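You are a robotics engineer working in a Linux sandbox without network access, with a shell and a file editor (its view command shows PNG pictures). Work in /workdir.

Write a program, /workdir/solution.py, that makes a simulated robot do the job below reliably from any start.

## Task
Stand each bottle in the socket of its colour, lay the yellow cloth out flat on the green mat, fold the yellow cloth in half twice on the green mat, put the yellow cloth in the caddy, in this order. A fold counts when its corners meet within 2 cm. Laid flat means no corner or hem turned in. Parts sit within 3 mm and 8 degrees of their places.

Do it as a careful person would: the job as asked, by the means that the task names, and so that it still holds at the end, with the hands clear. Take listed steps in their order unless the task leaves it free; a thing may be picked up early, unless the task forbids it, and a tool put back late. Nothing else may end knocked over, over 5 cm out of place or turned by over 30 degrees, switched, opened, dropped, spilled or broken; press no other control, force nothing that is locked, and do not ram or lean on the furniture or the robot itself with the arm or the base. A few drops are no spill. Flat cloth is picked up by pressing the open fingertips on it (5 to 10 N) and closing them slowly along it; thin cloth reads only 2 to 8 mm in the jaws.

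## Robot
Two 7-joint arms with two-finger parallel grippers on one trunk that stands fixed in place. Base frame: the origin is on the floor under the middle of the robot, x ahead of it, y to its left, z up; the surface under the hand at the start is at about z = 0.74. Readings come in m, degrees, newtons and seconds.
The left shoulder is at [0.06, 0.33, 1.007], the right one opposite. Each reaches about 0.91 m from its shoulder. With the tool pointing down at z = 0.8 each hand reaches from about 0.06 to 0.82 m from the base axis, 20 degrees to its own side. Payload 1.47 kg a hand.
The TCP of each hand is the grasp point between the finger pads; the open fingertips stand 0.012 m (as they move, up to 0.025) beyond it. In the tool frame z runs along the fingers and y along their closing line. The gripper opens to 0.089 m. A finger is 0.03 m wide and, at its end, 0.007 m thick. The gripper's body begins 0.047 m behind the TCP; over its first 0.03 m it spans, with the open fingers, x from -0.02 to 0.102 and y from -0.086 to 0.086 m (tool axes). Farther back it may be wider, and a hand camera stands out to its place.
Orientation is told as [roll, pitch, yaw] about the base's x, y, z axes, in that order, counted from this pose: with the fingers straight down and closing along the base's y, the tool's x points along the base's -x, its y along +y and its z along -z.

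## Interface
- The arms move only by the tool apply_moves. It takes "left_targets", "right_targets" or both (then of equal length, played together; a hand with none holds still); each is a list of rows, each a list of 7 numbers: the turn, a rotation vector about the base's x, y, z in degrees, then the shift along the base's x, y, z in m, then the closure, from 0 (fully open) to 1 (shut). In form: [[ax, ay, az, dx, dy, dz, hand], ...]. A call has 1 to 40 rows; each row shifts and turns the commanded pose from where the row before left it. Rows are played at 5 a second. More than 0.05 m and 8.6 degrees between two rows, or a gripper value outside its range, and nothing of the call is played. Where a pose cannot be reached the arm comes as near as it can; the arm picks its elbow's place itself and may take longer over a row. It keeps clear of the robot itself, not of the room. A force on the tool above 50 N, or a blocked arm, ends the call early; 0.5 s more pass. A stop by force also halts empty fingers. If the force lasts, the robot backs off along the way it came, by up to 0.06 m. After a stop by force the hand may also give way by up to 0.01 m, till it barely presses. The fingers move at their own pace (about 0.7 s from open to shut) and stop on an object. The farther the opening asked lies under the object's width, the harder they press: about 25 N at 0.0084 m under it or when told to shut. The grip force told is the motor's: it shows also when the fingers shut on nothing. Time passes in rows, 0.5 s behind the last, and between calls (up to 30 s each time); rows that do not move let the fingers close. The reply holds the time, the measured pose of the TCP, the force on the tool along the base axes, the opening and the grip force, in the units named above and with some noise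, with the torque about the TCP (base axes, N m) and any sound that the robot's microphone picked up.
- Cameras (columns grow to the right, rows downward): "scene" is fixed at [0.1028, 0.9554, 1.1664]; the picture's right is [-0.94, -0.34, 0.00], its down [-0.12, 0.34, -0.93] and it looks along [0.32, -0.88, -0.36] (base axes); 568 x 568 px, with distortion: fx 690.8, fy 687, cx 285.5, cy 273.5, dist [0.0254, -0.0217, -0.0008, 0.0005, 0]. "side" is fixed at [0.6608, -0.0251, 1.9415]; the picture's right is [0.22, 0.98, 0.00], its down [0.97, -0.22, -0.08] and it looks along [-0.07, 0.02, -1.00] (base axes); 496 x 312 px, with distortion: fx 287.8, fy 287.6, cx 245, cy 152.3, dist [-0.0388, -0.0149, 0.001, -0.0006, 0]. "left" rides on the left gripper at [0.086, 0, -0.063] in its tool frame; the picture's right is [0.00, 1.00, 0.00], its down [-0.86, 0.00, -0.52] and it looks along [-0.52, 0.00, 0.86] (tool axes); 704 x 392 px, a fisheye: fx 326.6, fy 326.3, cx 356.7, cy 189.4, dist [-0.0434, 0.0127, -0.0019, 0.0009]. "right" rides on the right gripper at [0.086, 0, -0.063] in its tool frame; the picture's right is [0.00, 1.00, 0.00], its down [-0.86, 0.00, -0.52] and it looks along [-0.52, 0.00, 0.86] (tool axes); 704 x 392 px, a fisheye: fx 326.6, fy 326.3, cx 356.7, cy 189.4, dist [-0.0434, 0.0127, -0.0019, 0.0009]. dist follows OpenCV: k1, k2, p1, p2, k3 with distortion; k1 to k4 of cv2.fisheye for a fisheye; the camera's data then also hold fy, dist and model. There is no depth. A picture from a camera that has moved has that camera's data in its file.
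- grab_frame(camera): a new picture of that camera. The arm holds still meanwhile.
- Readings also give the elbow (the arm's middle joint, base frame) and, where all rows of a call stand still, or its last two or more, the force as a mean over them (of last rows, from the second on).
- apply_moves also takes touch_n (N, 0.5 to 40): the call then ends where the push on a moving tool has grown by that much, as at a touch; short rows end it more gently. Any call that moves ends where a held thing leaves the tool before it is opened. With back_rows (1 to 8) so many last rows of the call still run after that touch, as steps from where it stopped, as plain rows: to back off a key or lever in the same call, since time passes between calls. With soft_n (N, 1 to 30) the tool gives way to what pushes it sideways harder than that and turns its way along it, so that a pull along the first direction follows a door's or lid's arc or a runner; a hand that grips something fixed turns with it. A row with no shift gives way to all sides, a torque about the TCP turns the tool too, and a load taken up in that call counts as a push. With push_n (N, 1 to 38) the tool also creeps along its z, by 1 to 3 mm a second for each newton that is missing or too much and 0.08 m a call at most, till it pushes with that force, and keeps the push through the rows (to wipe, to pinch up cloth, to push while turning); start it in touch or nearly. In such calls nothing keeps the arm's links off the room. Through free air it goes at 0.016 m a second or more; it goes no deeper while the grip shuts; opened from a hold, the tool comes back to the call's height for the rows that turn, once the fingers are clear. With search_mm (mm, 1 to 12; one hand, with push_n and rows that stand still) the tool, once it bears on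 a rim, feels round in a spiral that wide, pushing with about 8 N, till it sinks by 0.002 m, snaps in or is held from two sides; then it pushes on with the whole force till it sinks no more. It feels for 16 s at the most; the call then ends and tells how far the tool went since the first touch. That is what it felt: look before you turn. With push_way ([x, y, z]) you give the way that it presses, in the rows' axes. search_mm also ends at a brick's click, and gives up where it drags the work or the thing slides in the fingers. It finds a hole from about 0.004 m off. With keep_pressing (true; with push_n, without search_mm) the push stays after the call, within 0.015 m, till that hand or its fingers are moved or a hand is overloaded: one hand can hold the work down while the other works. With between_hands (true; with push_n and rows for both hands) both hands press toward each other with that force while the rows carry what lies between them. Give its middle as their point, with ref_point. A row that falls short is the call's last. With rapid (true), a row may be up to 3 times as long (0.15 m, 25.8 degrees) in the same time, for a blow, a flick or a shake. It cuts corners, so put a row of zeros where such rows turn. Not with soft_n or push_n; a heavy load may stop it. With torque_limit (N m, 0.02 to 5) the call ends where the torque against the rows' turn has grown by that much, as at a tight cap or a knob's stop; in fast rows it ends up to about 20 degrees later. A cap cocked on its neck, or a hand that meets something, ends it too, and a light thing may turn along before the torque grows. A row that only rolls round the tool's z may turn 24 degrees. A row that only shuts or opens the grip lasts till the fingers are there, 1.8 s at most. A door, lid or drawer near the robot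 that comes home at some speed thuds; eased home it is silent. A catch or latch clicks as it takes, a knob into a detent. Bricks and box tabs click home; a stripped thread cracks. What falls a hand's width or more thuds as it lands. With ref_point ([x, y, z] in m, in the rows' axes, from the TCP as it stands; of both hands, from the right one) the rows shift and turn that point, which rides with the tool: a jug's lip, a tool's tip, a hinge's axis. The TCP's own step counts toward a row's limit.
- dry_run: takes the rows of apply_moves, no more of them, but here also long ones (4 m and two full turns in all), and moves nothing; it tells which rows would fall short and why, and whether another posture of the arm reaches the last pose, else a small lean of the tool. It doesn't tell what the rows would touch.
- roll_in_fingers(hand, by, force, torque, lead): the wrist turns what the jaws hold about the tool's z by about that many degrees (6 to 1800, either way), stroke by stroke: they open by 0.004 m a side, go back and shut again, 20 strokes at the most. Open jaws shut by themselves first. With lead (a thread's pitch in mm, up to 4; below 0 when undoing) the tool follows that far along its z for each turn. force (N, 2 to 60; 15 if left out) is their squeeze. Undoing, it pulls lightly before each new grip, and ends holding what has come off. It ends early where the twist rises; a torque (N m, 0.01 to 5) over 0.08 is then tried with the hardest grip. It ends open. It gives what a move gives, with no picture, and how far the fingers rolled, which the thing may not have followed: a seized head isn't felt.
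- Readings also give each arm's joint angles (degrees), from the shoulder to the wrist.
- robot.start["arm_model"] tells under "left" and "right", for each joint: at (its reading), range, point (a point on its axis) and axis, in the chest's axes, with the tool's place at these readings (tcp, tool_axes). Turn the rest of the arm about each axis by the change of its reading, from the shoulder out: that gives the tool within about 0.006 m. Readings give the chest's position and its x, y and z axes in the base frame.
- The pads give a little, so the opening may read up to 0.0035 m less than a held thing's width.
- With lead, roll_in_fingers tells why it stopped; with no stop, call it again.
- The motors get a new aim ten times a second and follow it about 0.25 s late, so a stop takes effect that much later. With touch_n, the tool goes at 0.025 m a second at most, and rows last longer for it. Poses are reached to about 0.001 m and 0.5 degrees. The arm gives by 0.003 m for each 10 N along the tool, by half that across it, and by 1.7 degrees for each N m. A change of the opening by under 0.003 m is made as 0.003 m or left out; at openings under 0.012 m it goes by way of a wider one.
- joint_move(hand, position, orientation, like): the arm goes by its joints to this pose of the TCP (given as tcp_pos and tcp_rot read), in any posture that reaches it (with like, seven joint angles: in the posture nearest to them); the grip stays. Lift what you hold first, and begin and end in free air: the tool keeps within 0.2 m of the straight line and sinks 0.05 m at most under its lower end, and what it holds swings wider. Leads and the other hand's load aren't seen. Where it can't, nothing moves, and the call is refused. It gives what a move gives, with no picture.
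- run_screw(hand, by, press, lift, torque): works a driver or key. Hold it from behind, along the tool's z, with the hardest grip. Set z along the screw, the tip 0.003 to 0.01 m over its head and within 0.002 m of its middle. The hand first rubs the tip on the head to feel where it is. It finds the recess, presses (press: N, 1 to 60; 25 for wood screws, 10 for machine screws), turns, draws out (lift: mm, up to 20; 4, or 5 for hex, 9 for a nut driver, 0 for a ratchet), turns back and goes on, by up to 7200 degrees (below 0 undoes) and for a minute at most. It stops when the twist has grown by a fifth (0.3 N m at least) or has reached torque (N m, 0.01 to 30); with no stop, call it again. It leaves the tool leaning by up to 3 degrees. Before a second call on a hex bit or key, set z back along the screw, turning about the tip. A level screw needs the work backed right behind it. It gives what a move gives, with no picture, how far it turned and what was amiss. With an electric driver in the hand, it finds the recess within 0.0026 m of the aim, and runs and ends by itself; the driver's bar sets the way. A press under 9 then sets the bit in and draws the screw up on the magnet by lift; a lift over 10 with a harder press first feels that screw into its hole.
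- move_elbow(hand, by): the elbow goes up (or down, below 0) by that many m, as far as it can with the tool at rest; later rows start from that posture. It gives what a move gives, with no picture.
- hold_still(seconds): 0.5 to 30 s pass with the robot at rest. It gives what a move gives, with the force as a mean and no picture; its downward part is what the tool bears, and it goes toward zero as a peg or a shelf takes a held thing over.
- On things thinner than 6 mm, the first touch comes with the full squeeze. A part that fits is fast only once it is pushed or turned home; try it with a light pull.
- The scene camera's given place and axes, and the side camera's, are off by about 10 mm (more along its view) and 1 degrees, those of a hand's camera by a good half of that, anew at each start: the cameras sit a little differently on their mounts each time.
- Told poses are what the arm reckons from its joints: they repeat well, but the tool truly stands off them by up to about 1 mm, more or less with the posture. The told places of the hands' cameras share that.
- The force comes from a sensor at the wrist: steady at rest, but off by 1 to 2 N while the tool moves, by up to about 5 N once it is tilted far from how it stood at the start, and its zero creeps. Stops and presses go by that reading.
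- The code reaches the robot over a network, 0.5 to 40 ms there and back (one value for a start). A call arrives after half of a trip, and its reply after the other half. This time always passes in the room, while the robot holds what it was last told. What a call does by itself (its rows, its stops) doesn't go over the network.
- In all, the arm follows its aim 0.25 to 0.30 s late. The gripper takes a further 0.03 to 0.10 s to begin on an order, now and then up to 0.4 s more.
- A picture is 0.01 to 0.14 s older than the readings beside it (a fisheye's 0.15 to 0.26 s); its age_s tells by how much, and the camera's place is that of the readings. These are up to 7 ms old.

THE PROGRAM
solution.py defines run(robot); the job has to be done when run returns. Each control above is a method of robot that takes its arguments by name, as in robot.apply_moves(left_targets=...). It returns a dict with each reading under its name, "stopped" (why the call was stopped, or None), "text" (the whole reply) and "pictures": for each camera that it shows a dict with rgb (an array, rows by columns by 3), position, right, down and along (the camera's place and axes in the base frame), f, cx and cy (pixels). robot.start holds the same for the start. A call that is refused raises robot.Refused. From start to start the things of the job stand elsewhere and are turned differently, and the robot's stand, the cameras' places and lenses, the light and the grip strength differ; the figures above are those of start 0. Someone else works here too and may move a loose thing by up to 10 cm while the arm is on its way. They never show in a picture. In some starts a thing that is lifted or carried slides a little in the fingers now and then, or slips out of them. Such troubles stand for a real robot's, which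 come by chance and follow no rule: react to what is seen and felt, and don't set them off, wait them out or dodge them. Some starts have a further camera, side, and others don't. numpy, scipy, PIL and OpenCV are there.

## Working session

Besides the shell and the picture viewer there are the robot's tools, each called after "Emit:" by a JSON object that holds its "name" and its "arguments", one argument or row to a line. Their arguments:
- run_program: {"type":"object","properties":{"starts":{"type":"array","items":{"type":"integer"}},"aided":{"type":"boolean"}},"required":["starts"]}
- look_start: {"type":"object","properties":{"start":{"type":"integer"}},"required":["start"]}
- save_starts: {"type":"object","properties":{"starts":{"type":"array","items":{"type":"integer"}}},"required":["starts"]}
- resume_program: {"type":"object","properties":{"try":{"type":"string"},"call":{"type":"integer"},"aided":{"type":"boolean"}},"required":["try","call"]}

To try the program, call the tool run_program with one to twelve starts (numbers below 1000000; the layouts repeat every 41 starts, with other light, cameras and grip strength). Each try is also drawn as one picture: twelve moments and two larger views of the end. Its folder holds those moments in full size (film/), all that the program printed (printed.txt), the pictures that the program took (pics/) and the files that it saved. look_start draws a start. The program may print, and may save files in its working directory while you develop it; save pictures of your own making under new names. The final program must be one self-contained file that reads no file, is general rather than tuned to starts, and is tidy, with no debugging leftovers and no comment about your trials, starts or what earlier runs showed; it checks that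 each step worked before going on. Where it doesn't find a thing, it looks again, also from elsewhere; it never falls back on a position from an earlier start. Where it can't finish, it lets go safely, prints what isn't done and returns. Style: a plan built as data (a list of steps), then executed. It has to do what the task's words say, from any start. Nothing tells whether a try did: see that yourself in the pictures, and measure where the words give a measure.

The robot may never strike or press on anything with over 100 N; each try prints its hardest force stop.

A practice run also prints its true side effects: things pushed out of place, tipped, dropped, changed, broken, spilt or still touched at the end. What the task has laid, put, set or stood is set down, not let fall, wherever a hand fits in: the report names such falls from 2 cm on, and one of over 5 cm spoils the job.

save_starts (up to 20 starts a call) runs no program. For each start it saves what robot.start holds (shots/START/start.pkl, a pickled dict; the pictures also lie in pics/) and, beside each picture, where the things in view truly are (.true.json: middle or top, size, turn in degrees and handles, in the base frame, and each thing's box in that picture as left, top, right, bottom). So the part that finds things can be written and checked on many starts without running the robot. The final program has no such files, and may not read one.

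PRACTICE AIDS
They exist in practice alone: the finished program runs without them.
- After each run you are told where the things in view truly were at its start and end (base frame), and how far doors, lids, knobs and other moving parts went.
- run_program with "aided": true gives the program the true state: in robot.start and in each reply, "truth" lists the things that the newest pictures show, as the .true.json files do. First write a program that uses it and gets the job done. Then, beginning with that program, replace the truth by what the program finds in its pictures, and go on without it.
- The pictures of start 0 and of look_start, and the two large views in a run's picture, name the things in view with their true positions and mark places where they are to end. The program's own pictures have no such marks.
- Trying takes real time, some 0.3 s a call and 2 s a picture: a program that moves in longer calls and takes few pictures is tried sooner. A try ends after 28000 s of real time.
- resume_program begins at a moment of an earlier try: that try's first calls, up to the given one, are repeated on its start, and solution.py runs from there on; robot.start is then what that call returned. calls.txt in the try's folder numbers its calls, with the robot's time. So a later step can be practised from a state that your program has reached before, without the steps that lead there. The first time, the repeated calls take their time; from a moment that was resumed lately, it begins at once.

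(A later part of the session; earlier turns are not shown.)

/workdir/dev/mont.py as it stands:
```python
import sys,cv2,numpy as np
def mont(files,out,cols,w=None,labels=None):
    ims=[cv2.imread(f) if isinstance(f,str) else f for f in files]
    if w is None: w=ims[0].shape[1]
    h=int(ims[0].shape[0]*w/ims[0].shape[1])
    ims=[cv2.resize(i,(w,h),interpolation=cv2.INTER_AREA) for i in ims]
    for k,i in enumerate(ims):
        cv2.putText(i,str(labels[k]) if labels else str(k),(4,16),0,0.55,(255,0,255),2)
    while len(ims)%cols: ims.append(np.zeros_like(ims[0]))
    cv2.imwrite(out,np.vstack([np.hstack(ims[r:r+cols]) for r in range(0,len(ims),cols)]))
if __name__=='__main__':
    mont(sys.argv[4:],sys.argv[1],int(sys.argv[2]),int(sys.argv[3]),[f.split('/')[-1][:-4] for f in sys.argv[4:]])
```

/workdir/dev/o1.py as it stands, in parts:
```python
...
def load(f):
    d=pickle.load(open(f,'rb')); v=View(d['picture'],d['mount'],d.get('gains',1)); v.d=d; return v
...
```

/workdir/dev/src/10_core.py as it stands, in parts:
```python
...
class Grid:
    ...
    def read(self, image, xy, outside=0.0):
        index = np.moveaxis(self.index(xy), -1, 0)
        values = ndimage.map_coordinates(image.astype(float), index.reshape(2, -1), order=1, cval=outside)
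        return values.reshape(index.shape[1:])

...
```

```bash
cd /workdir/dev; python3 rect.py 0.2 5 126_start133:48,56 126_start138:46,50 126_start143:58 126_start134:41,43 126_start142:37,39 126_start135:45; cd ..; python3 - <<'E'
import re
for s in (132,136,137,139,141,142):
    L=open('runs/126_start%d/log.txt'%s,errors='ignore').read().split('\n'); o=[]
    for i,l in enumerate(L):
        if l.startswith('== turn_strip'):
            j=next(k for k in range(i,len(L)) if L[k].startswith('# look')); seg=[x for x in L[i:j] if ' l[' in x and re.search(r' l\[[^\]]*, 0\.7[34]\d*\]',x)]
            o.append(' > '.join('%s y%s'%(','.join('%d'%(1000*float(v)) for v in m[1].split(',')[:2]),m[2]) for m in (re.search(r' l\[([^\]]*)\] y(\d+)',x) for x in seg[-2:])))
    print(s,' | '.join(o[:4]))
E
grep -a -B1 "TROUBLE fold_second" runs/126_start139/log.txt | cut -c1-420
```

```text
132 426,311 y251 > 427,311 y251 | 495,341 y177 > 495,342 y177 | 494,341 y177 > 471,336 y183 | 495,342 y177 > 494,342 y177
136 431,308 y250 > 431,308 y250 | 500,337 y174 > 499,337 y174 | 496,336 y175 > 496,336 y175 | 498,337 y175 > 479,334 y185
137 423,309 y250 > 423,309 y250 | 493,338 y175 > 474,323 y184 | 493,338 y176 > 474,324 y184 | 494,337 y176 > 474,324 y184
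139 427,310 y250 > 427,310 y250 | 497,328 y173 > 497,327 y173 | 494,322 y174 > 494,322 y174 | 490,320 y173 > 490,320 y173
141 427,311 y250 > 489,330 y110 | 490,338 y176 > 470,339 y184 | 488,338 y176 > 470,338 y185 | 488,338 y176 > 470,337 y184
142 378,214 y250 > 378,214 y250 | 375,209 y250 > 375,209 y250
   . n2 t542.5 r5 r[0.3338, 0.3221, 0.7554] y-296 l[1.0, 0.0] F[0.0, -0.3, -0.1] g50.1 b[-0.07  1.14] p[-0.07  1.14]  right hand out of reach, approached as far as the arm can: row 2 (row 2: the arm would meet the othe
# TROUBLE fold_second an arm fell short of its way t542
```

View /workdir/dev/m1.png

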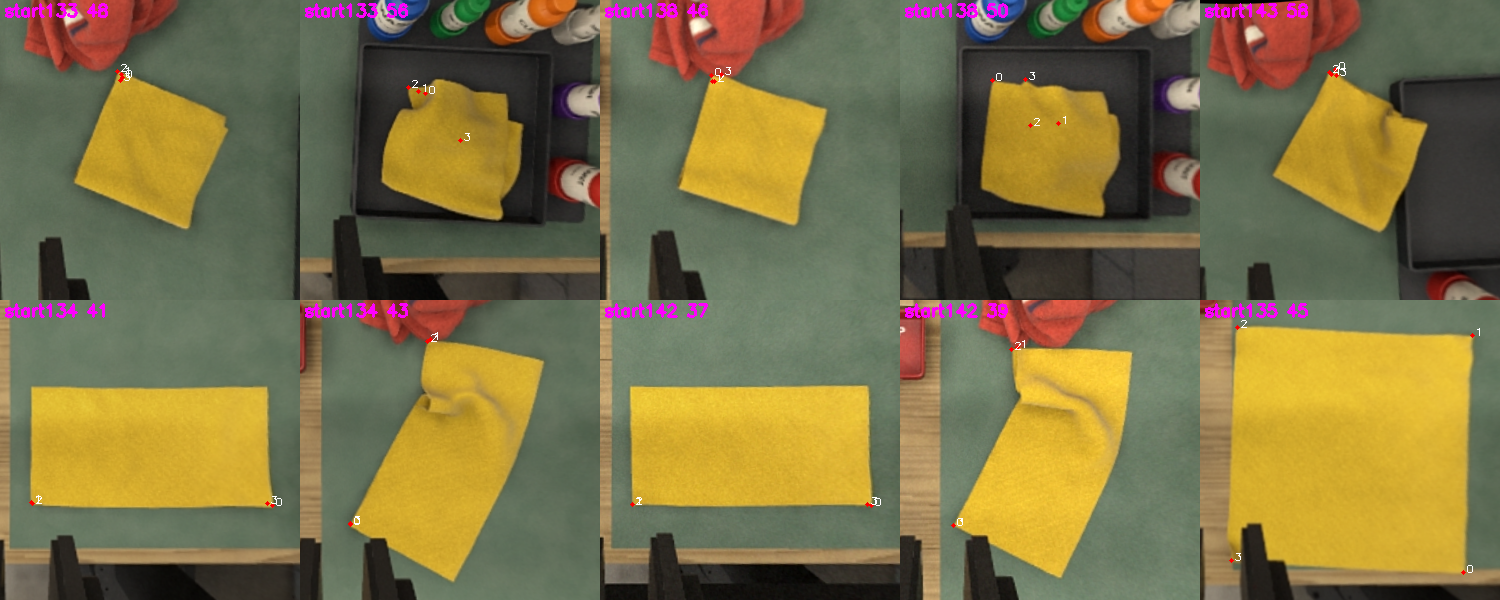

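```bash
cd /workdir; awk '/^== turn_strip/{n++} n==2' runs/126_start141/log.txt | grep -a " l\[" | cut -c1-150 | head -8; python3 - <<'E'
import pickle,numpy as np
for s,ks in ((141,(41,43,45,47)),(139,(33,35,37,39)),(133,(39,41,43)),(136,(39,41,43,45)),(138,(39,41)),(143,(47,49))):
    o=[]
    for k in ks:
        t=next(x for x in pickle.load(open('runs/126_start%d/v%03d.pkl'%(s,k),'rb'))['truth'] if x['name']=='yellow cloth'); o.append('%d,%d'%tuple(1000*np.array(t['centre'][:2])))
    print(s,*o)
E
for s in 133 138 143 139 136; do awk '/^== turn_strip/{n++} n>=1&&n<=2' runs/126_start$s/log.txt | grep -a -E " l\[[^]]*, 0\.7[345][0-9]*\] " | awk '{print $2,$5,$6,$7,$8,$11,$12,$13}' | tr '\n' ';' | cut -c1-520; echo; done; grep -a -A1 "would meet" runs/126_start139/log.txt | cut -c130-330 | head -2
```

```text
   . n14 t584.0 r3 r[0.2705, -0.319, 0.9998] y-180 l[-0.0, 0.0] F[0.1, 0.0, 0.1] g88.8 b[-0.36  1.23] p[-0.37  1.22] 
   . n6 t586.5 r2 l[0.49, 0.3388, 0.8853] y176 l[-0.0, 0.0] F[0.1, -0.1, 0.4] g88.8 b[0.24 1.3 ] p[0.23 1.3 ] 
   . n4 t588.6 r2 l[0.491, 0.3371, 0.7537] y175 l[0.0, 0.0] F[-0.1, -0.2, 0.4] g88.8 b[0.24 1.28] p[0.24 1.28] 
   . n3 t589.8 r1 l[0.4905, 0.3382, 0.7428] y176 l[0.0, -0.0] F[0.0, -0.3, 0.3] g88.8 b[0.24 1.28] p[0.24 1.28] 
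   . n3 t590.9 r2 l[0.4905, 0.3382, 0.7379] y176 l[0.0, -0.0] F[0.2, 0.0, 0.4] g88.8 b[0.24 1.28] p[0.24 1.28] 
   . n4 t592.3 r3 l[0.4708, 0.3393, 0.7324] y184 l[0.0, -0.0] F[0.2, 0.0, 0.4] g88.8 b[0.24 1.28] p[0.24 1.28] 
   . n6 t594.0 r2 l[0.4701, 0.3388, 0.9391] y184 l[0.0, -0.0] F[-0.1, -0.3, 0.0] g88.8 b[0.23 1.3 ] p[0.23 1.3 ] 
   . n16 t598.0 r3 l[0.4688, 0.5076, 1.0602] y180 l[22.0, 0.0] F[0.2, -0.2, 0.3] g14.1 b[0.25 1.31] p[0.25 1.31] r[0.4682, 0.1678, 1.06] y-180 l[22.0,
141 425,312 491,341 491,341 491,341
139 424,310 500,331 496,326 493,323
133 425,310 508,320 496,314
136 428,308 501,340 498,340 498,340
138 425,308 497,341
143 472,309 555,283
n4 l[0.4272, 0.3122, 0.7534] y250 F[-0.2, -0.5, -0.2];n3 l[0.4293, 0.3108, 0.7432] y251 F[0.0, -0.6, 0.1];n3 l[0.4296, 0.3109, 0.7383] y251 F[0.0, -0.4, 0.0];n4 l[0.507, 0.3175, 0.7545] y174 F[0.4, -0.5, 0.0];n3 l[0.5058, 0.3186, 0.7431] y174 F[0.3, 0.1, 0.0];n3 l[0.5058, 0.3186, 0.7373] y174 F[0.2, -0.1, -0.4];n4 l[0.3848, 0.4282, 0.7542] y247 F[0.2, -0.5, -0.2];n3 l[0.3848, 0.4282, 0.7424] y247 F[0.4, -0.3, -0.4];n3 l[0.3869, 0.4281, 0.7392] y247 F[-0.6, -1.5, 9.7];n10 l[0.4087, 0.4196, 0.7421] y247 F[-2.1, -0.3,

n4 l[0.4281, 0.3088, 0.754] y250 F[0.0, -0.3, 0.4];n3 l[0.428, 0.3073, 0.7428] y250 F[-0.5, -0.2, 0.4];n3 l[0.4277, 0.3072, 0.7392] y250 F[-0.5, -0.1, 0.3];n4 l[0.3766, 0.4493, 0.7545] y250 F[-0.3, -0.4, 0.3];n3 l[0.3765, 0.4492, 0.7434] y250 F[-0.2, -0.1, 0.3];n3 l[0.3775, 0.4488, 0.7391] y250 F[-2.3, -1.5, 10.2];n10 l[0.4014, 0.4407, 0.7421] y250 F[-2.1, 0.0, 8.2];n29 l[0.6333, 0.3536, 0.7474] y250 F[-0.2, -1.5, 1.7];n4 l[0.655, 0.3463, 0.7508] y250 F[-0.6, -0.1, 0.0];n4 l[0.6432, 0.3462, 0.7575] y253 F[-0.3, -0.

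n4 l[0.4741, 0.3094, 0.7533] y250 F[-0.1, -0.4, 0.3];n3 l[0.4749, 0.3081, 0.7431] y250 F[0.3, -0.5, 0.3];n3 l[0.4752, 0.309, 0.7387] y250 F[0.2, -0.6, 0.4];n4 l[0.4411, 0.4006, 0.7534] y246 F[0.1, -0.2, 0.3];n3 l[0.4423, 0.3999, 0.7436] y246 F[0.5, -0.5, 0.5];n3 l[0.4439, 0.3999, 0.7391] y246 F[-2.1, -2.0, 9.8];n10 l[0.4659, 0.3899, 0.7422] y246 F[-1.4, -2.0, 7.1];n29 l[0.6907, 0.2868, 0.7481] y246 F[-0.5, -0.3, 2.5];n4 l[0.7124, 0.2771, 0.7497] y246 F[0.0, -0.2, 0.7];n4 l[0.7082, 0.2728, 0.758] y244 F[0.6, -0.4, 0

n4 l[0.4271, 0.3104, 0.7541] y250 F[0.3, 0.1, -0.2];n3 l[0.427, 0.3104, 0.7425] y250 F[0.0, 0.3, -0.4];n3 l[0.4275, 0.3108, 0.7381] y250 F[-0.2, 0.3, -0.2];n4 l[0.4978, 0.327, 0.7537] y173 F[0.1, 0.1, -0.6];n3 l[0.4975, 0.3281, 0.7435] y173 F[0.0, 0.2, -0.4];n3 l[0.4976, 0.3278, 0.7375] y173 F[0.0, 0.3, -0.4];

n4 l[0.4315, 0.3076, 0.7543] y251 F[-0.1, 0.3, -0.1];n3 l[0.4314, 0.3088, 0.7423] y250 F[0.3, 0.1, -0.1];n3 l[0.4312, 0.308, 0.738] y250 F[0.5, 0.1, 0.0];n4 l[0.5006, 0.337, 0.7541] y175 F[0.0, 0.1, -0.4];n3 l[0.5, 0.3374, 0.743] y174 F[-0.2, 0.0, -0.5];n3 l[0.4997, 0.3373, 0.7376] y174 F[0.0, -0.1, 0.0];

out of reach, approached as far as the arm can: row 2 (row 2: the arm would meet the othe
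```

```bash
cd /workdir; for r in runs/0[4-9]*/ runs/1[01]*/; do grep -a -B1 -E "^# look.* (stow|even_out)" $r/printed.txt 2>/dev/null | grep -a -E "^# look" | sed -E "s/^# look [0-9+]+ //; s/A0.* \|/ /; s/ t[0-9]+//; s/ z [0-9 ]* d/ d/" | tr '\n' ';' | sed "s|^|${r:5:12} |" | cut -c1-170 | grep . ; done | grep -a stow | head -24; grep -n "def lift_by_corner" -A40 dev/src_v2/60_fold.py | sed -n 1,48p | cut -c1-170
```

```text
055_start101 put_caddy_back  0.27 d 28 xy 19;stow  0.26 d 136 xy 136;
055_start107 fold_second  0.26 d 16 xy 9;stow  0.25 d 145 xy 145;
055_start109 put_caddy_back  0.26 d 107 xy 107;stow  0.26 d 59 xy 53;
055_start114 put_caddy_back  0.25 d 147 xy 147;stow  0.26 d 133 xy 133;
055_start115 put_caddy_back  0.27 d 17 xy 15;stow  0.31 d 128 xy 128;
055_start117 stow  0.28 d 16 xy 16;
055_start119 stow  0.28 d 125 xy 124;
056_start44/ stow  0.32 d 149 xy 149;
057_start83/ stow  0.26 d 128 xy 128;
058_start83/ stow  0.24 d 62 xy 62;
059_start83/ stow  0.29 d 48 xy 48;
060_start83/ stow  0.28 d 21 xy 18;
061_start83/ stow  0.27 d 22 xy 21;
064_start122 fold_second  0.27 d 21 xy 21;stow  0.27 d 29 xy 29;even_out  0.27 d 29 xy 29;even_out  0.27 d 29 xy 29;
064_start123 put_caddy_back  0.27 d 24 xy 16;stow  0.28 d 57 xy 56;even_out  0.28 d 57 xy 56;even_out  0.28 d 57 xy 56;
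064_start127 fold_second  0.27 d 24 xy 20;stow  0.24 d 102 xy 101;even_out  0.24 d 102 xy 101;even_out  0.25 d 113 xy 113;
065_start83/ stow  0.26 d 118 xy 118;stow  0.31 d 186 xy 185;
066_start83/ stow  0.27 d 29 xy 22;stow  0.27 d 34 xy 24;
077_start44/ stow  0.26 d 209 xy 209;stow  0.24 d 225 xy 225;stow  0.21 d 109 xy 109;
80:def lift_by_corner(job, onward):
81-    """Takes all four layers at the corner where the folds meet, and lifts until they hang."""
82-    box, outline = job.cloth.box(), job.cloth.outline
83-    k = np.argmax(box @ job.fold_way)
84-    out = unit(box[k] - box[k - 2])
85-    corner = box[k] + out * ((outline - box[k]) @ out).max()
86-    job.rest("right")
87-    pose = pinch_pose("left", corner - 0.01 * out, wrap(bearing(out) + 90, 150), 0.044, obstacles(job))
88-    pinch(job, {"left": pose}, onward, toward=-out)
89-    if job.arms.gap("left") < 0.0028:
90-        job.arms.set_gap(["left"], 0.044, rest=1)
91-        raise Trouble("the fingers missed some of the layers")
92-    carry(job, [{"left": Pose(at(corner - back * out, height), pose.yaw, -lean * out)}
93-                for back, height, lean in ((0.035, 0.05, 10), (0.15, 0.21, 0), (0.17, 0.27, 0))], step=0.02)
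94-
95-
96-def even_out(job):
97-    """Lets the layers hang straight from the corner that joins them, and lays them down anew."""
98-    job.relaid += 1
99-    stations = over_the_edge(job, 0)
100-    lift_by_corner(job, stations)
101-    lay_down(job, stations, vec(1, 0))
102-
103-
104-def folded_once(job):
105-    return on_mat(job) and job.cloth.fits(CLOTH / 2, CLOTH, 0.012, np.array([0.012, 0.012, 0.018, 0.018]), 0.012)
106-
107-
108-def folded_twice(job):
109-    return on_mat(job) and job.cloth.fits(CLOTH / 2, CLOTH / 2, 0.012, 0.016, 0.014)
110-
111-
112-def quartered(job):
113-    """Whether the cloth is folded twice, or near enough to be evened out."""
114-    rough = job.relaid < 2 and job.cloth.fits(CLOTH / 2, CLOTH / 2, 0.035, 0.06, 0.06)
115-    return job.fold_way is not None and (rough or folded_twice(job))
116-
117-
118-# ---------------------------------------------------------------- into the caddy
119-
120-# The way that lays the hanging cloth along the tray's diagonal: how far from its middle to the free corner, height, lean.
```

```bash
cd /workdir/dev; wc -l src/*.py; cat mk.sh; cat src/10_core.py
```

```text
  500 src/10_core.py
  223 src/20_caddy.py
  164 src/25_cloth.py
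  109 src/30_job.py
  151 src/40_bottles.py
   74 src/45_room.py
  261 src/50_spread.py
  235 src/60_fold.py
   86 src/70_plan.py
 1803 total
#!/bin/bash
# mk.sh [extra files]: build dev/sol.py from the parts; with extras also solution.py = parts + extras
cd /workdir; cat dev/src/*.py > dev/sol.py
if [ $# -gt 0 ]; then cat dev/sol.py dev/dbg.py "$@" > solution.py; fi
"""Stand the bottles in their sockets, spread the cloth, fold it twice and put it in the caddy."""
from collections import Counter
from contextlib import suppress
from dataclasses import dataclass, field, replace
from itertools import permutations
from typing import Callable

import cv2
import numpy as np
from scipy import ndimage
from scipy.optimize import least_squares
from scipy.spatial.transform import Rotation

TABLE = 0.74
UP = np.array([0.0, 0.0, 1.0])
HANDS = ("left", "right")
SIDE = {"left": 1, "right": -1}
OTHER = {"left": "right", "right": "left"}
SHOULDER = {"left": np.array([0.06, 0.33, 1.007]), "right": np.array([0.06, -0.33, 1.007])}
ELBOW_OUT = {"left": 0.6, "right": 0.40}    # how far to its side each elbow may swing
ELBOW_LOW = 1.02                            # with the elbow that high the forearm clears the bottles
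JOINT_MARGINS = (30, 6, 45, 6, 6, 6, 6)     # how far from its ends each joint is kept
HOVER = 0.145                               # fingertips that high clear every bottle
OPEN = 0.089
TIP = 0.025                                 # from the TCP to the tips of the shut fingers
FINGERS_DOWN = np.diag([-1.0, 1.0, -1.0])


class Trouble(Exception):
    """A step did not come out as it should."""


# ---------------------------------------------------------------- geometry

def vec(*values):
    return np.array(values, float)


def norm(v):
    return np.linalg.norm(v, axis=-1)


def unit(v):
    v = np.asarray(v, float)
    return v / np.maximum(norm(v), 1e-12)[..., None]


def heading(degrees):
    a = np.radians(degrees)
    return np.stack([np.cos(a), np.sin(a)], axis=-1)


def bearing(v):
    return float(np.degrees(np.arctan2(v[1], v[0])))


def across(v):
    """The level vector a quarter turn to the left of v."""
    return np.stack([-v[..., 1], v[..., 0]], axis=-1)


def turned(points, degrees):
    c, s = heading(degrees)
    return np.asarray(points, float) @ np.array([[c, s], [-s, c]])


def at(xy, height=0.0):
    """Points that far above the table."""
    xy = np.asarray(xy, float)[..., :2]
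    return np.concatenate([xy, np.zeros(xy.shape[:-1] + (1,)) + TABLE + height], axis=-1)


def wrap(degrees, middle=0.0):
    return (degrees - middle + 180.0) % 360.0 - 180.0 + middle


def to_segment(points, a, b):
    """Distances of points from the segment a-b."""
    t = np.clip((points - a) @ (b - a) / max((b - a) @ (b - a), 1e-12), 0, 1)
    return norm(points - a - t[..., None] * (b - a))


def tilt(lean):
    """The turn that points downward fingers toward this level way, by its length in degrees."""
    return Rotation.from_rotvec([lean[1], -lean[0], 0.0], degrees=True)


@dataclass
class Pose:
    """Place of the shut fingertips, turn about the vertical, the level way in which the
    fingers lean (its length in degrees) and the opening (None: as it is)."""
    tip: np.ndarray
    yaw: float
    lean: np.ndarray = field(default_factory=lambda: np.zeros(2))
    gap: float = None

    @classmethod
    def of(cls, tip, turn, near_yaw, gap=None):
        """The pose of a hand turned so from fingers down; its yaw is counted near the one given."""
        along = turn.apply(-UP)
        lean = unit(along[:2]) * np.degrees(np.arccos(np.clip(-along[2], -1, 1)))
        return cls(tip, wrap(bearing((tilt(-lean) * turn).apply([1.0, 0.0, 0.0])), near_yaw), lean, gap)

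    @property
    def turn(self):
        return tilt(self.lean) * Rotation.from_euler("z", self.yaw, degrees=True)

    @property
    def axes(self):
        return self.turn.as_matrix() @ FINGERS_DOWN

    @property
    def tcp(self):
        return self.tip - TIP * self.axes[:, 2]

    def shifted(self, by, **changes):
        return replace(self, tip=self.tip + by, **changes)

    def toward(self, other, t):
        return Pose(self.tip + t * (other.tip - self.tip), self.yaw + t * (other.yaw - self.yaw),
                    self.lean + t * (other.lean - self.lean), self.gap + t * (other.gap - self.gap))


def extension(hand, pose):
    """The distance from the shoulder to the wrist at this pose."""
    along = pose.axes[:, 2]
    flange = pose.tcp - 0.247 * along - SHOULDER[hand]
    way = unit(flange) - 0.2 * UP
    return norm(flange - 0.076 * unit(way - along * (way @ along)))


def slack(hand, pose):
    """How much farther the arm could stretch or fold at this pose."""
    length = extension(hand, pose)
    return min(0.632 - length, length - 0.18)


def reachable(hand, pose):
    """The pose with as little lean, away from the shoulder or toward it, added as the arm needs."""
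    outward = unit(pose.tip[:2] - SHOULDER[hand][:2]) * np.sign(extension(hand, pose) - 0.4)
    for extra in range(60):
        leaning = replace(pose, lean=pose.lean + extra * outward)
        if slack(hand, leaning) > 0:
            break
    return leaning


def gripper_boxes(gap):
    """Boxes that hold one half of the gripper, in the tool's axes."""
    half = (gap or 0.0) / 2
    return np.array([((-0.015, half, -0.030), (0.015, half + 0.011, TIP)),
                     ((-0.016, half, -0.047), (0.016, half + 0.030, -0.030)),
                     ((-0.020, 0.0, -0.130), (0.020, half + 0.048, -0.047)),
                     ((-0.038, 0.0, -0.300), (0.038, 0.055, -0.050)),
                     ((0.0, 0.0, -0.130), (0.105, 0.030, -0.047)),
                     ((-0.062, 0.0, -0.130), (0.0, 0.030, -0.083))])


def gripper_points(pose):
    """Points all over the gripper at this pose."""
    shares = np.moveaxis(np.mgrid[0:1:3j, 0:1:2j, 0:1:4j], 0, -1).reshape(-1, 1, 3)
    low, high = np.moveaxis(gripper_boxes(pose.gap), 1, 0)
    points = (low + shares * (high - low)).reshape(-1, 3)
    return pose.tcp + np.vstack([points, points * (1, -1, 1)]) @ pose.axes.T


def clearance(pose, points):
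    """The least distance between the gripper at this pose and these points."""
    q = (points - pose.tcp) @ pose.axes
    q[:, 1] = abs(q[:, 1])
    boxes = gripper_boxes(pose.gap)
    beyond = np.maximum(boxes[:, 0] - q[:, None], q[:, None] - boxes[:, 1])
    return float((norm(beyond.clip(0)) + beyond.max(axis=2).clip(None, 0)).min(initial=1.0))


def easy_yaw(hand, tip):
    """The yaw at which the last joint stands in the middle of its range."""
    return bearing(tip[:2] - SHOULDER[hand][:2]) + 180.0 * SIDE[hand]


def yaw_fits(hand, pose, margin=15.0):
    return abs(pose.yaw - easy_yaw(hand, pose.tip)) < 180.0 - margin


# ---------------------------------------------------------------- cameras

MAT_RGB = vec(104, 120, 97)


def white_balance(rgb):
    """The gains that give the mat, the greenest of the picture's large patches, its usual colour."""
    pixels = cv2.blur(rgb.astype(np.float32), (5, 5))[::3, ::3].reshape(-1, 3)
    pixels = pixels[(pixels.min(axis=1) > 25) & (pixels.max(axis=1) < 245)] / MAT_RGB
    tints = np.log(pixels[:, ::2] / pixels[:, 1:2])
    counts = ndimage.gaussian_filter(np.histogram2d(*tints.T, bins=50, range=[(-0.5, 0.5)] * 2)[0], 1.0)
    greenest = np.argwhere((counts == ndimage.maximum_filter(counts, 5)) & (counts >= 0.25 * counts.max()))[0]
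    red, blue = np.median(tints[norm(tints + 0.49 - 0.02 * greenest) < 0.05], axis=0)
    return np.exp(-vec(red, 0, blue))


class View:
    """A picture with its camera. mount corrects the told camera: a turn and a shift in its axes."""

    def __init__(self, picture, mount, gains):
        self.rgb = np.ascontiguousarray(np.uint8((picture["rgb"] * gains).round().clip(0, 255)))
        u, _, vt = np.linalg.svd(np.array([picture[k] for k in ("right", "down", "along")], float).T)
        self.told_axes, self.told_place = u @ vt, np.array(picture["position"], float)
        self.focus = vec(picture["f"], picture.get("fy", picture["f"]))
        self.centre = vec(picture["cx"], picture["cy"])
        self.dist = np.array(picture["dist"], float)
        self.mount = mount
        hsv = cv2.cvtColor(cv2.GaussianBlur(self.rgb, (0, 0), 0.7).astype(np.float32) / 255, cv2.COLOR_RGB2HSV)
        self.hue, self.sat, self.val = cv2.split(hsv)
        self.mat = (abs(self.hue - 118) < 52) & (self.sat > 0.08) & (self.sat < 0.36) & (self.val > 0.2)
        self.mat_rgb = np.median(self.rgb[self.mat], axis=0) if self.mat.sum() > 2000 else MAT_RGB
        self.mat_level = self.mat_rgb.max() / 255

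    @property
    def axes(self):
        return self.told_axes @ Rotation.from_rotvec(self.mount[:3]).as_matrix()

    @property
    def place(self):
        return self.told_place + self.told_axes @ self.mount[3:]

    def project(self, points):
        q = (np.asarray(points, float) - self.place) @ self.axes
        r = np.hypot(q[..., 0], q[..., 1]) + 1e-12
        t = np.minimum(np.arctan2(r, q[..., 2]), 1.6)
        stretch = t * (1 + t * t * np.polyval(self.dist[::-1], t * t)) / r
        return q[..., :2] * stretch[..., None] * self.focus + self.centre

    def rays(self, pixels):
        n = (np.asarray(pixels, float) - self.centre) / self.focus
        t = seen = np.maximum(norm(n), 1e-9)
        for _ in range(6):
            t = seen / (1 + t * t * np.polyval(self.dist[::-1], t * t))
        q = np.concatenate([n * (np.sin(t) / seen)[..., None], np.cos(t)[..., None]], axis=-1)
        return q @ self.axes.T

    def hit(self, pixels, height=0.0):
        rays = self.rays(pixels)
        return self.place + rays * ((TABLE + height - self.place[2]) / rays[..., 2])[..., None]

    def inside(self, pixels):
        rows, columns = self.hue.shape
        return ((pixels > 2) & (pixels < (columns - 3, rows - 3))).all(axis=-1) & (norm(pixels - self.centre) < 340)

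    def clear(self, pixels):
        """Which pixels lie inside and are not hidden by the hand's own, nearly shut fingers."""
        below = pixels[..., 1] - self.centre[1] - 20
        wedge = (below > 0) & (abs(pixels[..., 0] - self.centre[0]) < 70 + 0.5 * below + 2 * (below - 110).clip(0))
        return self.inside(pixels) & ~wedge

    def tones(self):
        """How much more red and how much less blue than the mat each pixel is."""
        tone = np.log((cv2.GaussianBlur(self.rgb.astype(np.float32), (0, 0), 0.7) + 4) / (self.mat_rgb + 4))
        return tone[..., 0] - tone[..., 1], tone[..., 1] - tone[..., 2]

    def colour(self, hue):
        """How much each pixel is of that strong hue (None: white), from 0 to 1."""
        if hue is None:
            bright = np.clip((self.val * (1 - self.sat) / self.mat_level - 0.85) / 0.25, 0, 1)
            return bright * np.clip((0.36 - self.sat) / 0.08, 0, 1) * ~self.mat
        width = 7 if 15 < hue < 60 else 15
        near = np.clip((width + 4 - abs(wrap(self.hue - hue))) / 4, 0, 1)
        return near * np.clip((self.sat - (0.58 if 15 < hue < 60 else 0.38)) / 0.08, 0, 1) * (self.val > 0.1)


def sample(image, pixels):
    """The image at these pixels (any shape of at least two axes); 0 outside."""
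    if not pixels.size:
        return np.zeros(pixels.shape[:-1] + image.shape[2:])
    grid = pixels.reshape(-1, pixels.shape[-2], 2).astype(np.float32)
    out = cv2.remap(image.astype(np.float32), grid[..., 0], grid[..., 1], cv2.INTER_LINEAR)
    return out.reshape(pixels.shape[:-1] + image.shape[2:])


class Grid:
    """A level raster over the table: rows along x, columns along y."""

    def __init__(self, low, high, cell):
        self.low, self.cell = np.asarray(low, float), cell
        self.shape = tuple(int(n) for n in np.round((np.asarray(high) - self.low) / cell))
        self.xy = self.low + cell * np.moveaxis(np.indices(self.shape), 0, -1)

    def index(self, xy):
        return (np.asarray(xy)[..., :2] - self.low) / self.cell

    def read(self, image, xy, outside=0.0):
        index = np.moveaxis(self.index(xy), -1, 0)
        values = ndimage.map_coordinates(image.astype(float), index.reshape(2, -1), order=1, cval=outside)
        return values.reshape(index.shape[1:])

    def ring_mean(self, image, inner, outer):
        n = int(outer / self.cell) + 1
        r = self.cell * np.hypot(*np.mgrid[-n:n + 1, -n:n + 1])
        kernel = ((r >= inner) & (r <= outer)).astype(np.float32)
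        return cv2.filter2D(image.astype(np.float32), -1, kernel / kernel.sum())

    def peak(self, image):
        index = np.unravel_index(np.argmax(image), self.shape)
        return self.xy[index].copy(), float(image[index])


# ---------------------------------------------------------------- arms

class Chain:
    """An arm's joints, to foresee which postures a way of the hand leads through."""

    def __init__(self, hand, model, chest):
        self.hand = hand
        self.zero, self.range = np.array(model["at"]), np.array(model["range"])
        self.points, self.lines = np.array(model["point"]) + chest, unit(model["axis"])
        self.tcp, self.axes = np.array(model["tcp"]) + chest, np.array(model["tool_axes"]).T

    def solve(self, angles):
        """The TCP, the tool's axes, the Jacobian, and the places of the elbow and of its housing."""
        turn, shift, points, lines = np.eye(3), np.zeros(3), [], []
        for point, line, angle in zip(self.points, self.lines, np.radians(angles - self.zero)):
            points.append(turn @ point + shift)
            lines.append(turn @ line)
            turn = turn @ cv2.Rodrigues(line * angle)[0]
            shift = points[-1] - turn @ point
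        tcp = turn @ self.tcp + shift
        jacobian = np.hstack([np.cross(lines, tcp - np.array(points)), lines]).T
        return tcp, turn @ self.axes, jacobian, np.array([points[3], points[3] - 0.095 * lines[3]])

    def track(self, angles, tcp, axes):
        for _ in range(2):
            here, turn, jacobian, _ = self.solve(angles)
            miss = np.append(tcp - here, cv2.Rodrigues(axes @ turn.T)[0])
            angles = angles + np.degrees(jacobian.T @ np.linalg.solve(jacobian @ jacobian.T + 1e-5 * np.eye(6), miss))
        return angles

    def swivels(self, start):
        """Other postures for the same pose of the tool, that the joints reach with the tool straying and sinking little."""
        tcp, axes = self.solve(start)[:2]
        mirrored = self.track(wrap(start * vec(1, -1, 1, 1, 1, 1, 1) + vec(180, 0, 180, 0, 0, 0, 0)), tcp, axes)
        ends = [(angles, sign * np.linalg.svd(self.solve(angles)[2])[2][-1]) for angles in (start, mirrored) for sign in (1, -1)]
        for _ in range(24):
            for k, (angles, way) in enumerate(ends):
                free = np.linalg.svd(self.solve(angles)[2])[2][-1]
                way = free * np.sign(free @ way)
                ends[k] = angles, _ = self.track(angles + 12 * way, tcp, axes), way
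                strays = np.array([self.solve(start + t * (angles - start))[0] - tcp for t in (0.25, 0.5, 0.75)])
                if norm(strays).max() < 0.09 and -strays[:, 2].min() < max(tcp[2] - TIP - TABLE - HOVER, 0.008):
                    yield angles

    def strains(self, angles, path):
        """For each pose: above 0 where a joint comes to its end, or the elbow too far in, out or down."""
        side = SIDE[self.hand]
        for pose in path:
            angles = self.track(angles, pose.tcp, pose.axes)
            beyond = (np.maximum(angles - self.range[:, 1], self.range[:, 0] - angles) + JOINT_MARGINS).max()
            elbow = self.solve(angles)[3]
            inward = min(0.17, 0.2 + 0.4 * side * pose.tcp[1]) - side * elbow[0, 1]
            outward = (side * elbow[:, 1]).max() - ELBOW_OUT[self.hand]
            yield max(outward, 0.3 * inward, ELBOW_LOW - elbow[:, 2].min(), 0.001 * beyond)

    def rate(self, angles, path):
        """For how many poses of the path the arm stays unstrained, and how much it has to spare just after them."""
        worst = np.maximum.accumulate(list(self.strains(angles, path)))
        count = int((worst <= 0).sum() * (worst[:3].max() <= 0))
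        return count, -worst[min(count + 2, len(path) - 1)]

    def best_posture(self, angles, path):
        """The posture from which the arm gets farthest along the path unstrained (None: this one)."""
        best, rating = None, self.rate(angles, path)
        if rating[0] < len(path):
            rating = (rating[0], rating[1] + 0.005)
            for other in self.swivels(angles):
                rating, best = max((rating, best), (self.rate(other, path), other), key=lambda option: option[0])
                if rating > (len(path), 0.015):
                    break
        return best


def between(start, goal, count):
    goal = replace(goal, gap=start.gap) if goal.gap is None else goal
    return [start.toward(goal, k / count) for k in range(1, count + 1)]


def rows_needed(start, goal, step, turn):
    swing = np.hypot(goal.yaw - start.yaw, norm(goal.lean - start.lean))
    return max(1, int(np.ceil(max(norm(goal.tip - start.tip) / step, swing / turn))))


class Arms:
    """Moves the hands through poses and takes their pictures."""

    def __init__(self, robot):
        self.robot, self.reply = robot, robot.start
        self.asked_gap = {h: 0.0 if self.reply[h + "_finger_force"] > 2 else min(self.gap(h), OPEN) for h in HANDS}
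        self.mount, self.gains = {h: np.zeros(6) for h in HANDS}, {}
        self.chain = {h: Chain(h, robot.start["arm_model"][h], robot.start["chest position"]) for h in HANDS}

    def angles(self, hand):
        return np.array(self.reply[hand + "_joint angles"])

    def gap(self, hand):
        return self.reply[hand + "_finger_gap"]

    def holds(self, hand):
        return self.asked_gap[hand] == 0 and self.gap(hand) > 0.0005

    def pose(self, hand):
        turn = Rotation.from_euler("xyz", self.reply[hand + "_tcp_rot"], degrees=True)
        tip = np.array(self.reply[hand + "_tcp_pos"]) + TIP * turn.apply(-UP)
        return Pose.of(tip, turn, easy_yaw(hand, tip) + SIDE[hand] * self.angles(hand)[6], self.asked_gap[hand])

    @property
    def touched(self):
        return "as was asked" in self.reply["text"]

    @property
    def lost(self):
        return "left the tool" in self.reply["text"]

    def play(self, rows, **options):
        """Plays rows (turn, shift, opening) for each hand, until they end or are stopped."""
        count = len(next(iter(rows.values())))
        for first in range(0, count, 40):
            part = {h: r[first:first + 40] for h, r in rows.items()}
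            targets = {h + "_targets": [[*map(float, row[:6]), float(np.clip(1 - row[6] / OPEN, 0, 1))] for row in r]
                       for h, r in part.items()}
            self.reply = self.robot.apply_moves(**targets, **options)
            self.asked_gap.update({h: r[-1][6] for h, r in part.items()})
            if self.reply["stopped"]:
                if not (self.touched or self.lost or "search_mm" in options):
                    raise Trouble(self.reply["stopped"])
                return
            if "would meet" in self.reply["text"] or "out of reach" in self.reply["text"]:
                raise Trouble("an arm fell short of its way")

    def paths(self, ways, step, turn):
        """The poses, row by row and all hands in step, from where the hands are through their ways."""
        ways = {h: w if isinstance(w, list) else [w] for h, w in ways.items()}
        paths = {h: [self.pose(h)] for h in ways}
        for goals in zip(*ways.values()):
            count = max(rows_needed(paths[h][-1], goal, step, turn) for h, goal in zip(ways, goals))
            for h, goal in zip(ways, goals):
                paths[h] += between(paths[h][-1], goal, count)
        return paths

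    def follow(self, paths, rest=0, **options):
        rows = {h: [[*Rotation.from_matrix(b.axes @ a.axes.T).as_rotvec(degrees=True), *(b.tcp - a.tcp), b.gap]
                    for a, b in zip(path, path[1:])] for h, path in paths.items()}
        self.play({h: r + [[0] * 6 + [r[-1][6]]] * rest for h, r in rows.items()}, **options)

    def go(self, ways, step=0.04, turn=7.5, **options):
        """Takes each hand through its poses, and rests for so many rows."""
        self.follow(self.paths(ways, step, turn), **options)

    def meets(self, hand, pose, force, step=0.005):
        """Goes to the pose, feeling for things in the way. A touch counts when a second try confirms it."""
        for _ in range(2):
            self.go({hand: pose}, step=step, touch_n=force)
            if not self.touched:
                return False
        return True

    def tuck(self, hand, way):
        """In free air: swings the elbow to where it stays tucked in along that way. Tells for how many rows it does."""
        chain, path = self.chain[hand], self.paths({hand: way}, 0.05, 12)[hand][1:]
        posture = chain.best_posture(self.angles(hand), path)
        if posture is not None:
            with suppress(self.robot.Refused):
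                self.reply = self.robot.joint_move(hand=hand, position=self.reply[hand + "_tcp_pos"],
                                                   orientation=self.reply[hand + "_tcp_rot"], like=posture.tolist())
        return chain.rate(self.angles(hand), path)[0]

    def travel(self, ways, rest=0):
        """go, for empty hands in free air: in as many legs as it takes to keep the elbows tucked in."""
        paths = self.paths(ways, 0.04, 7.5)
        while len(next(iter(paths.values()))) > 1:
            count = max(min(self.tuck(hand, path[1:]) for hand, path in paths.items()), 3)
            last = count + 1 >= len(next(iter(paths.values())))
            self.follow({h: path[:count + 1] for h, path in paths.items()}, rest=rest * last)
            paths = {h: path[count:] for h, path in paths.items()}

    def set_gap(self, hands, gap, rest=0):
        self.play({h: [[0] * 6 + [gap]] * (1 + rest) for h in hands})

    def look(self, hand):
        picture = self.robot.grab_frame(camera=hand)["pictures"][hand]
        if hand not in self.gains:
            self.gains[hand] = white_balance(picture["rgb"])
        return View(picture, self.mount[hand], self.gains[hand])

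    def viewpoint(self, hand, xy, height, yaw, lean=22.0, gap=OPEN):
        """A pose, the fingers that high, from which the hand's camera looks at xy."""
        pose = Pose(at(xy, height), yaw, -lean * heading(yaw), gap)
        for _ in range(3):
            leaning = reachable(hand, pose)
            camera = leaning.tcp + leaning.axes @ vec(0.086, 0, -0.063)
            along = leaning.axes @ vec(-0.45, 0, 0.89)
            miss = np.asarray(xy) - (camera + along * (TABLE - camera[2]) / along[2])[:2]
            pose = pose.shifted(np.append(0.7 * miss, 0))
        return reachable(hand, pose)
```

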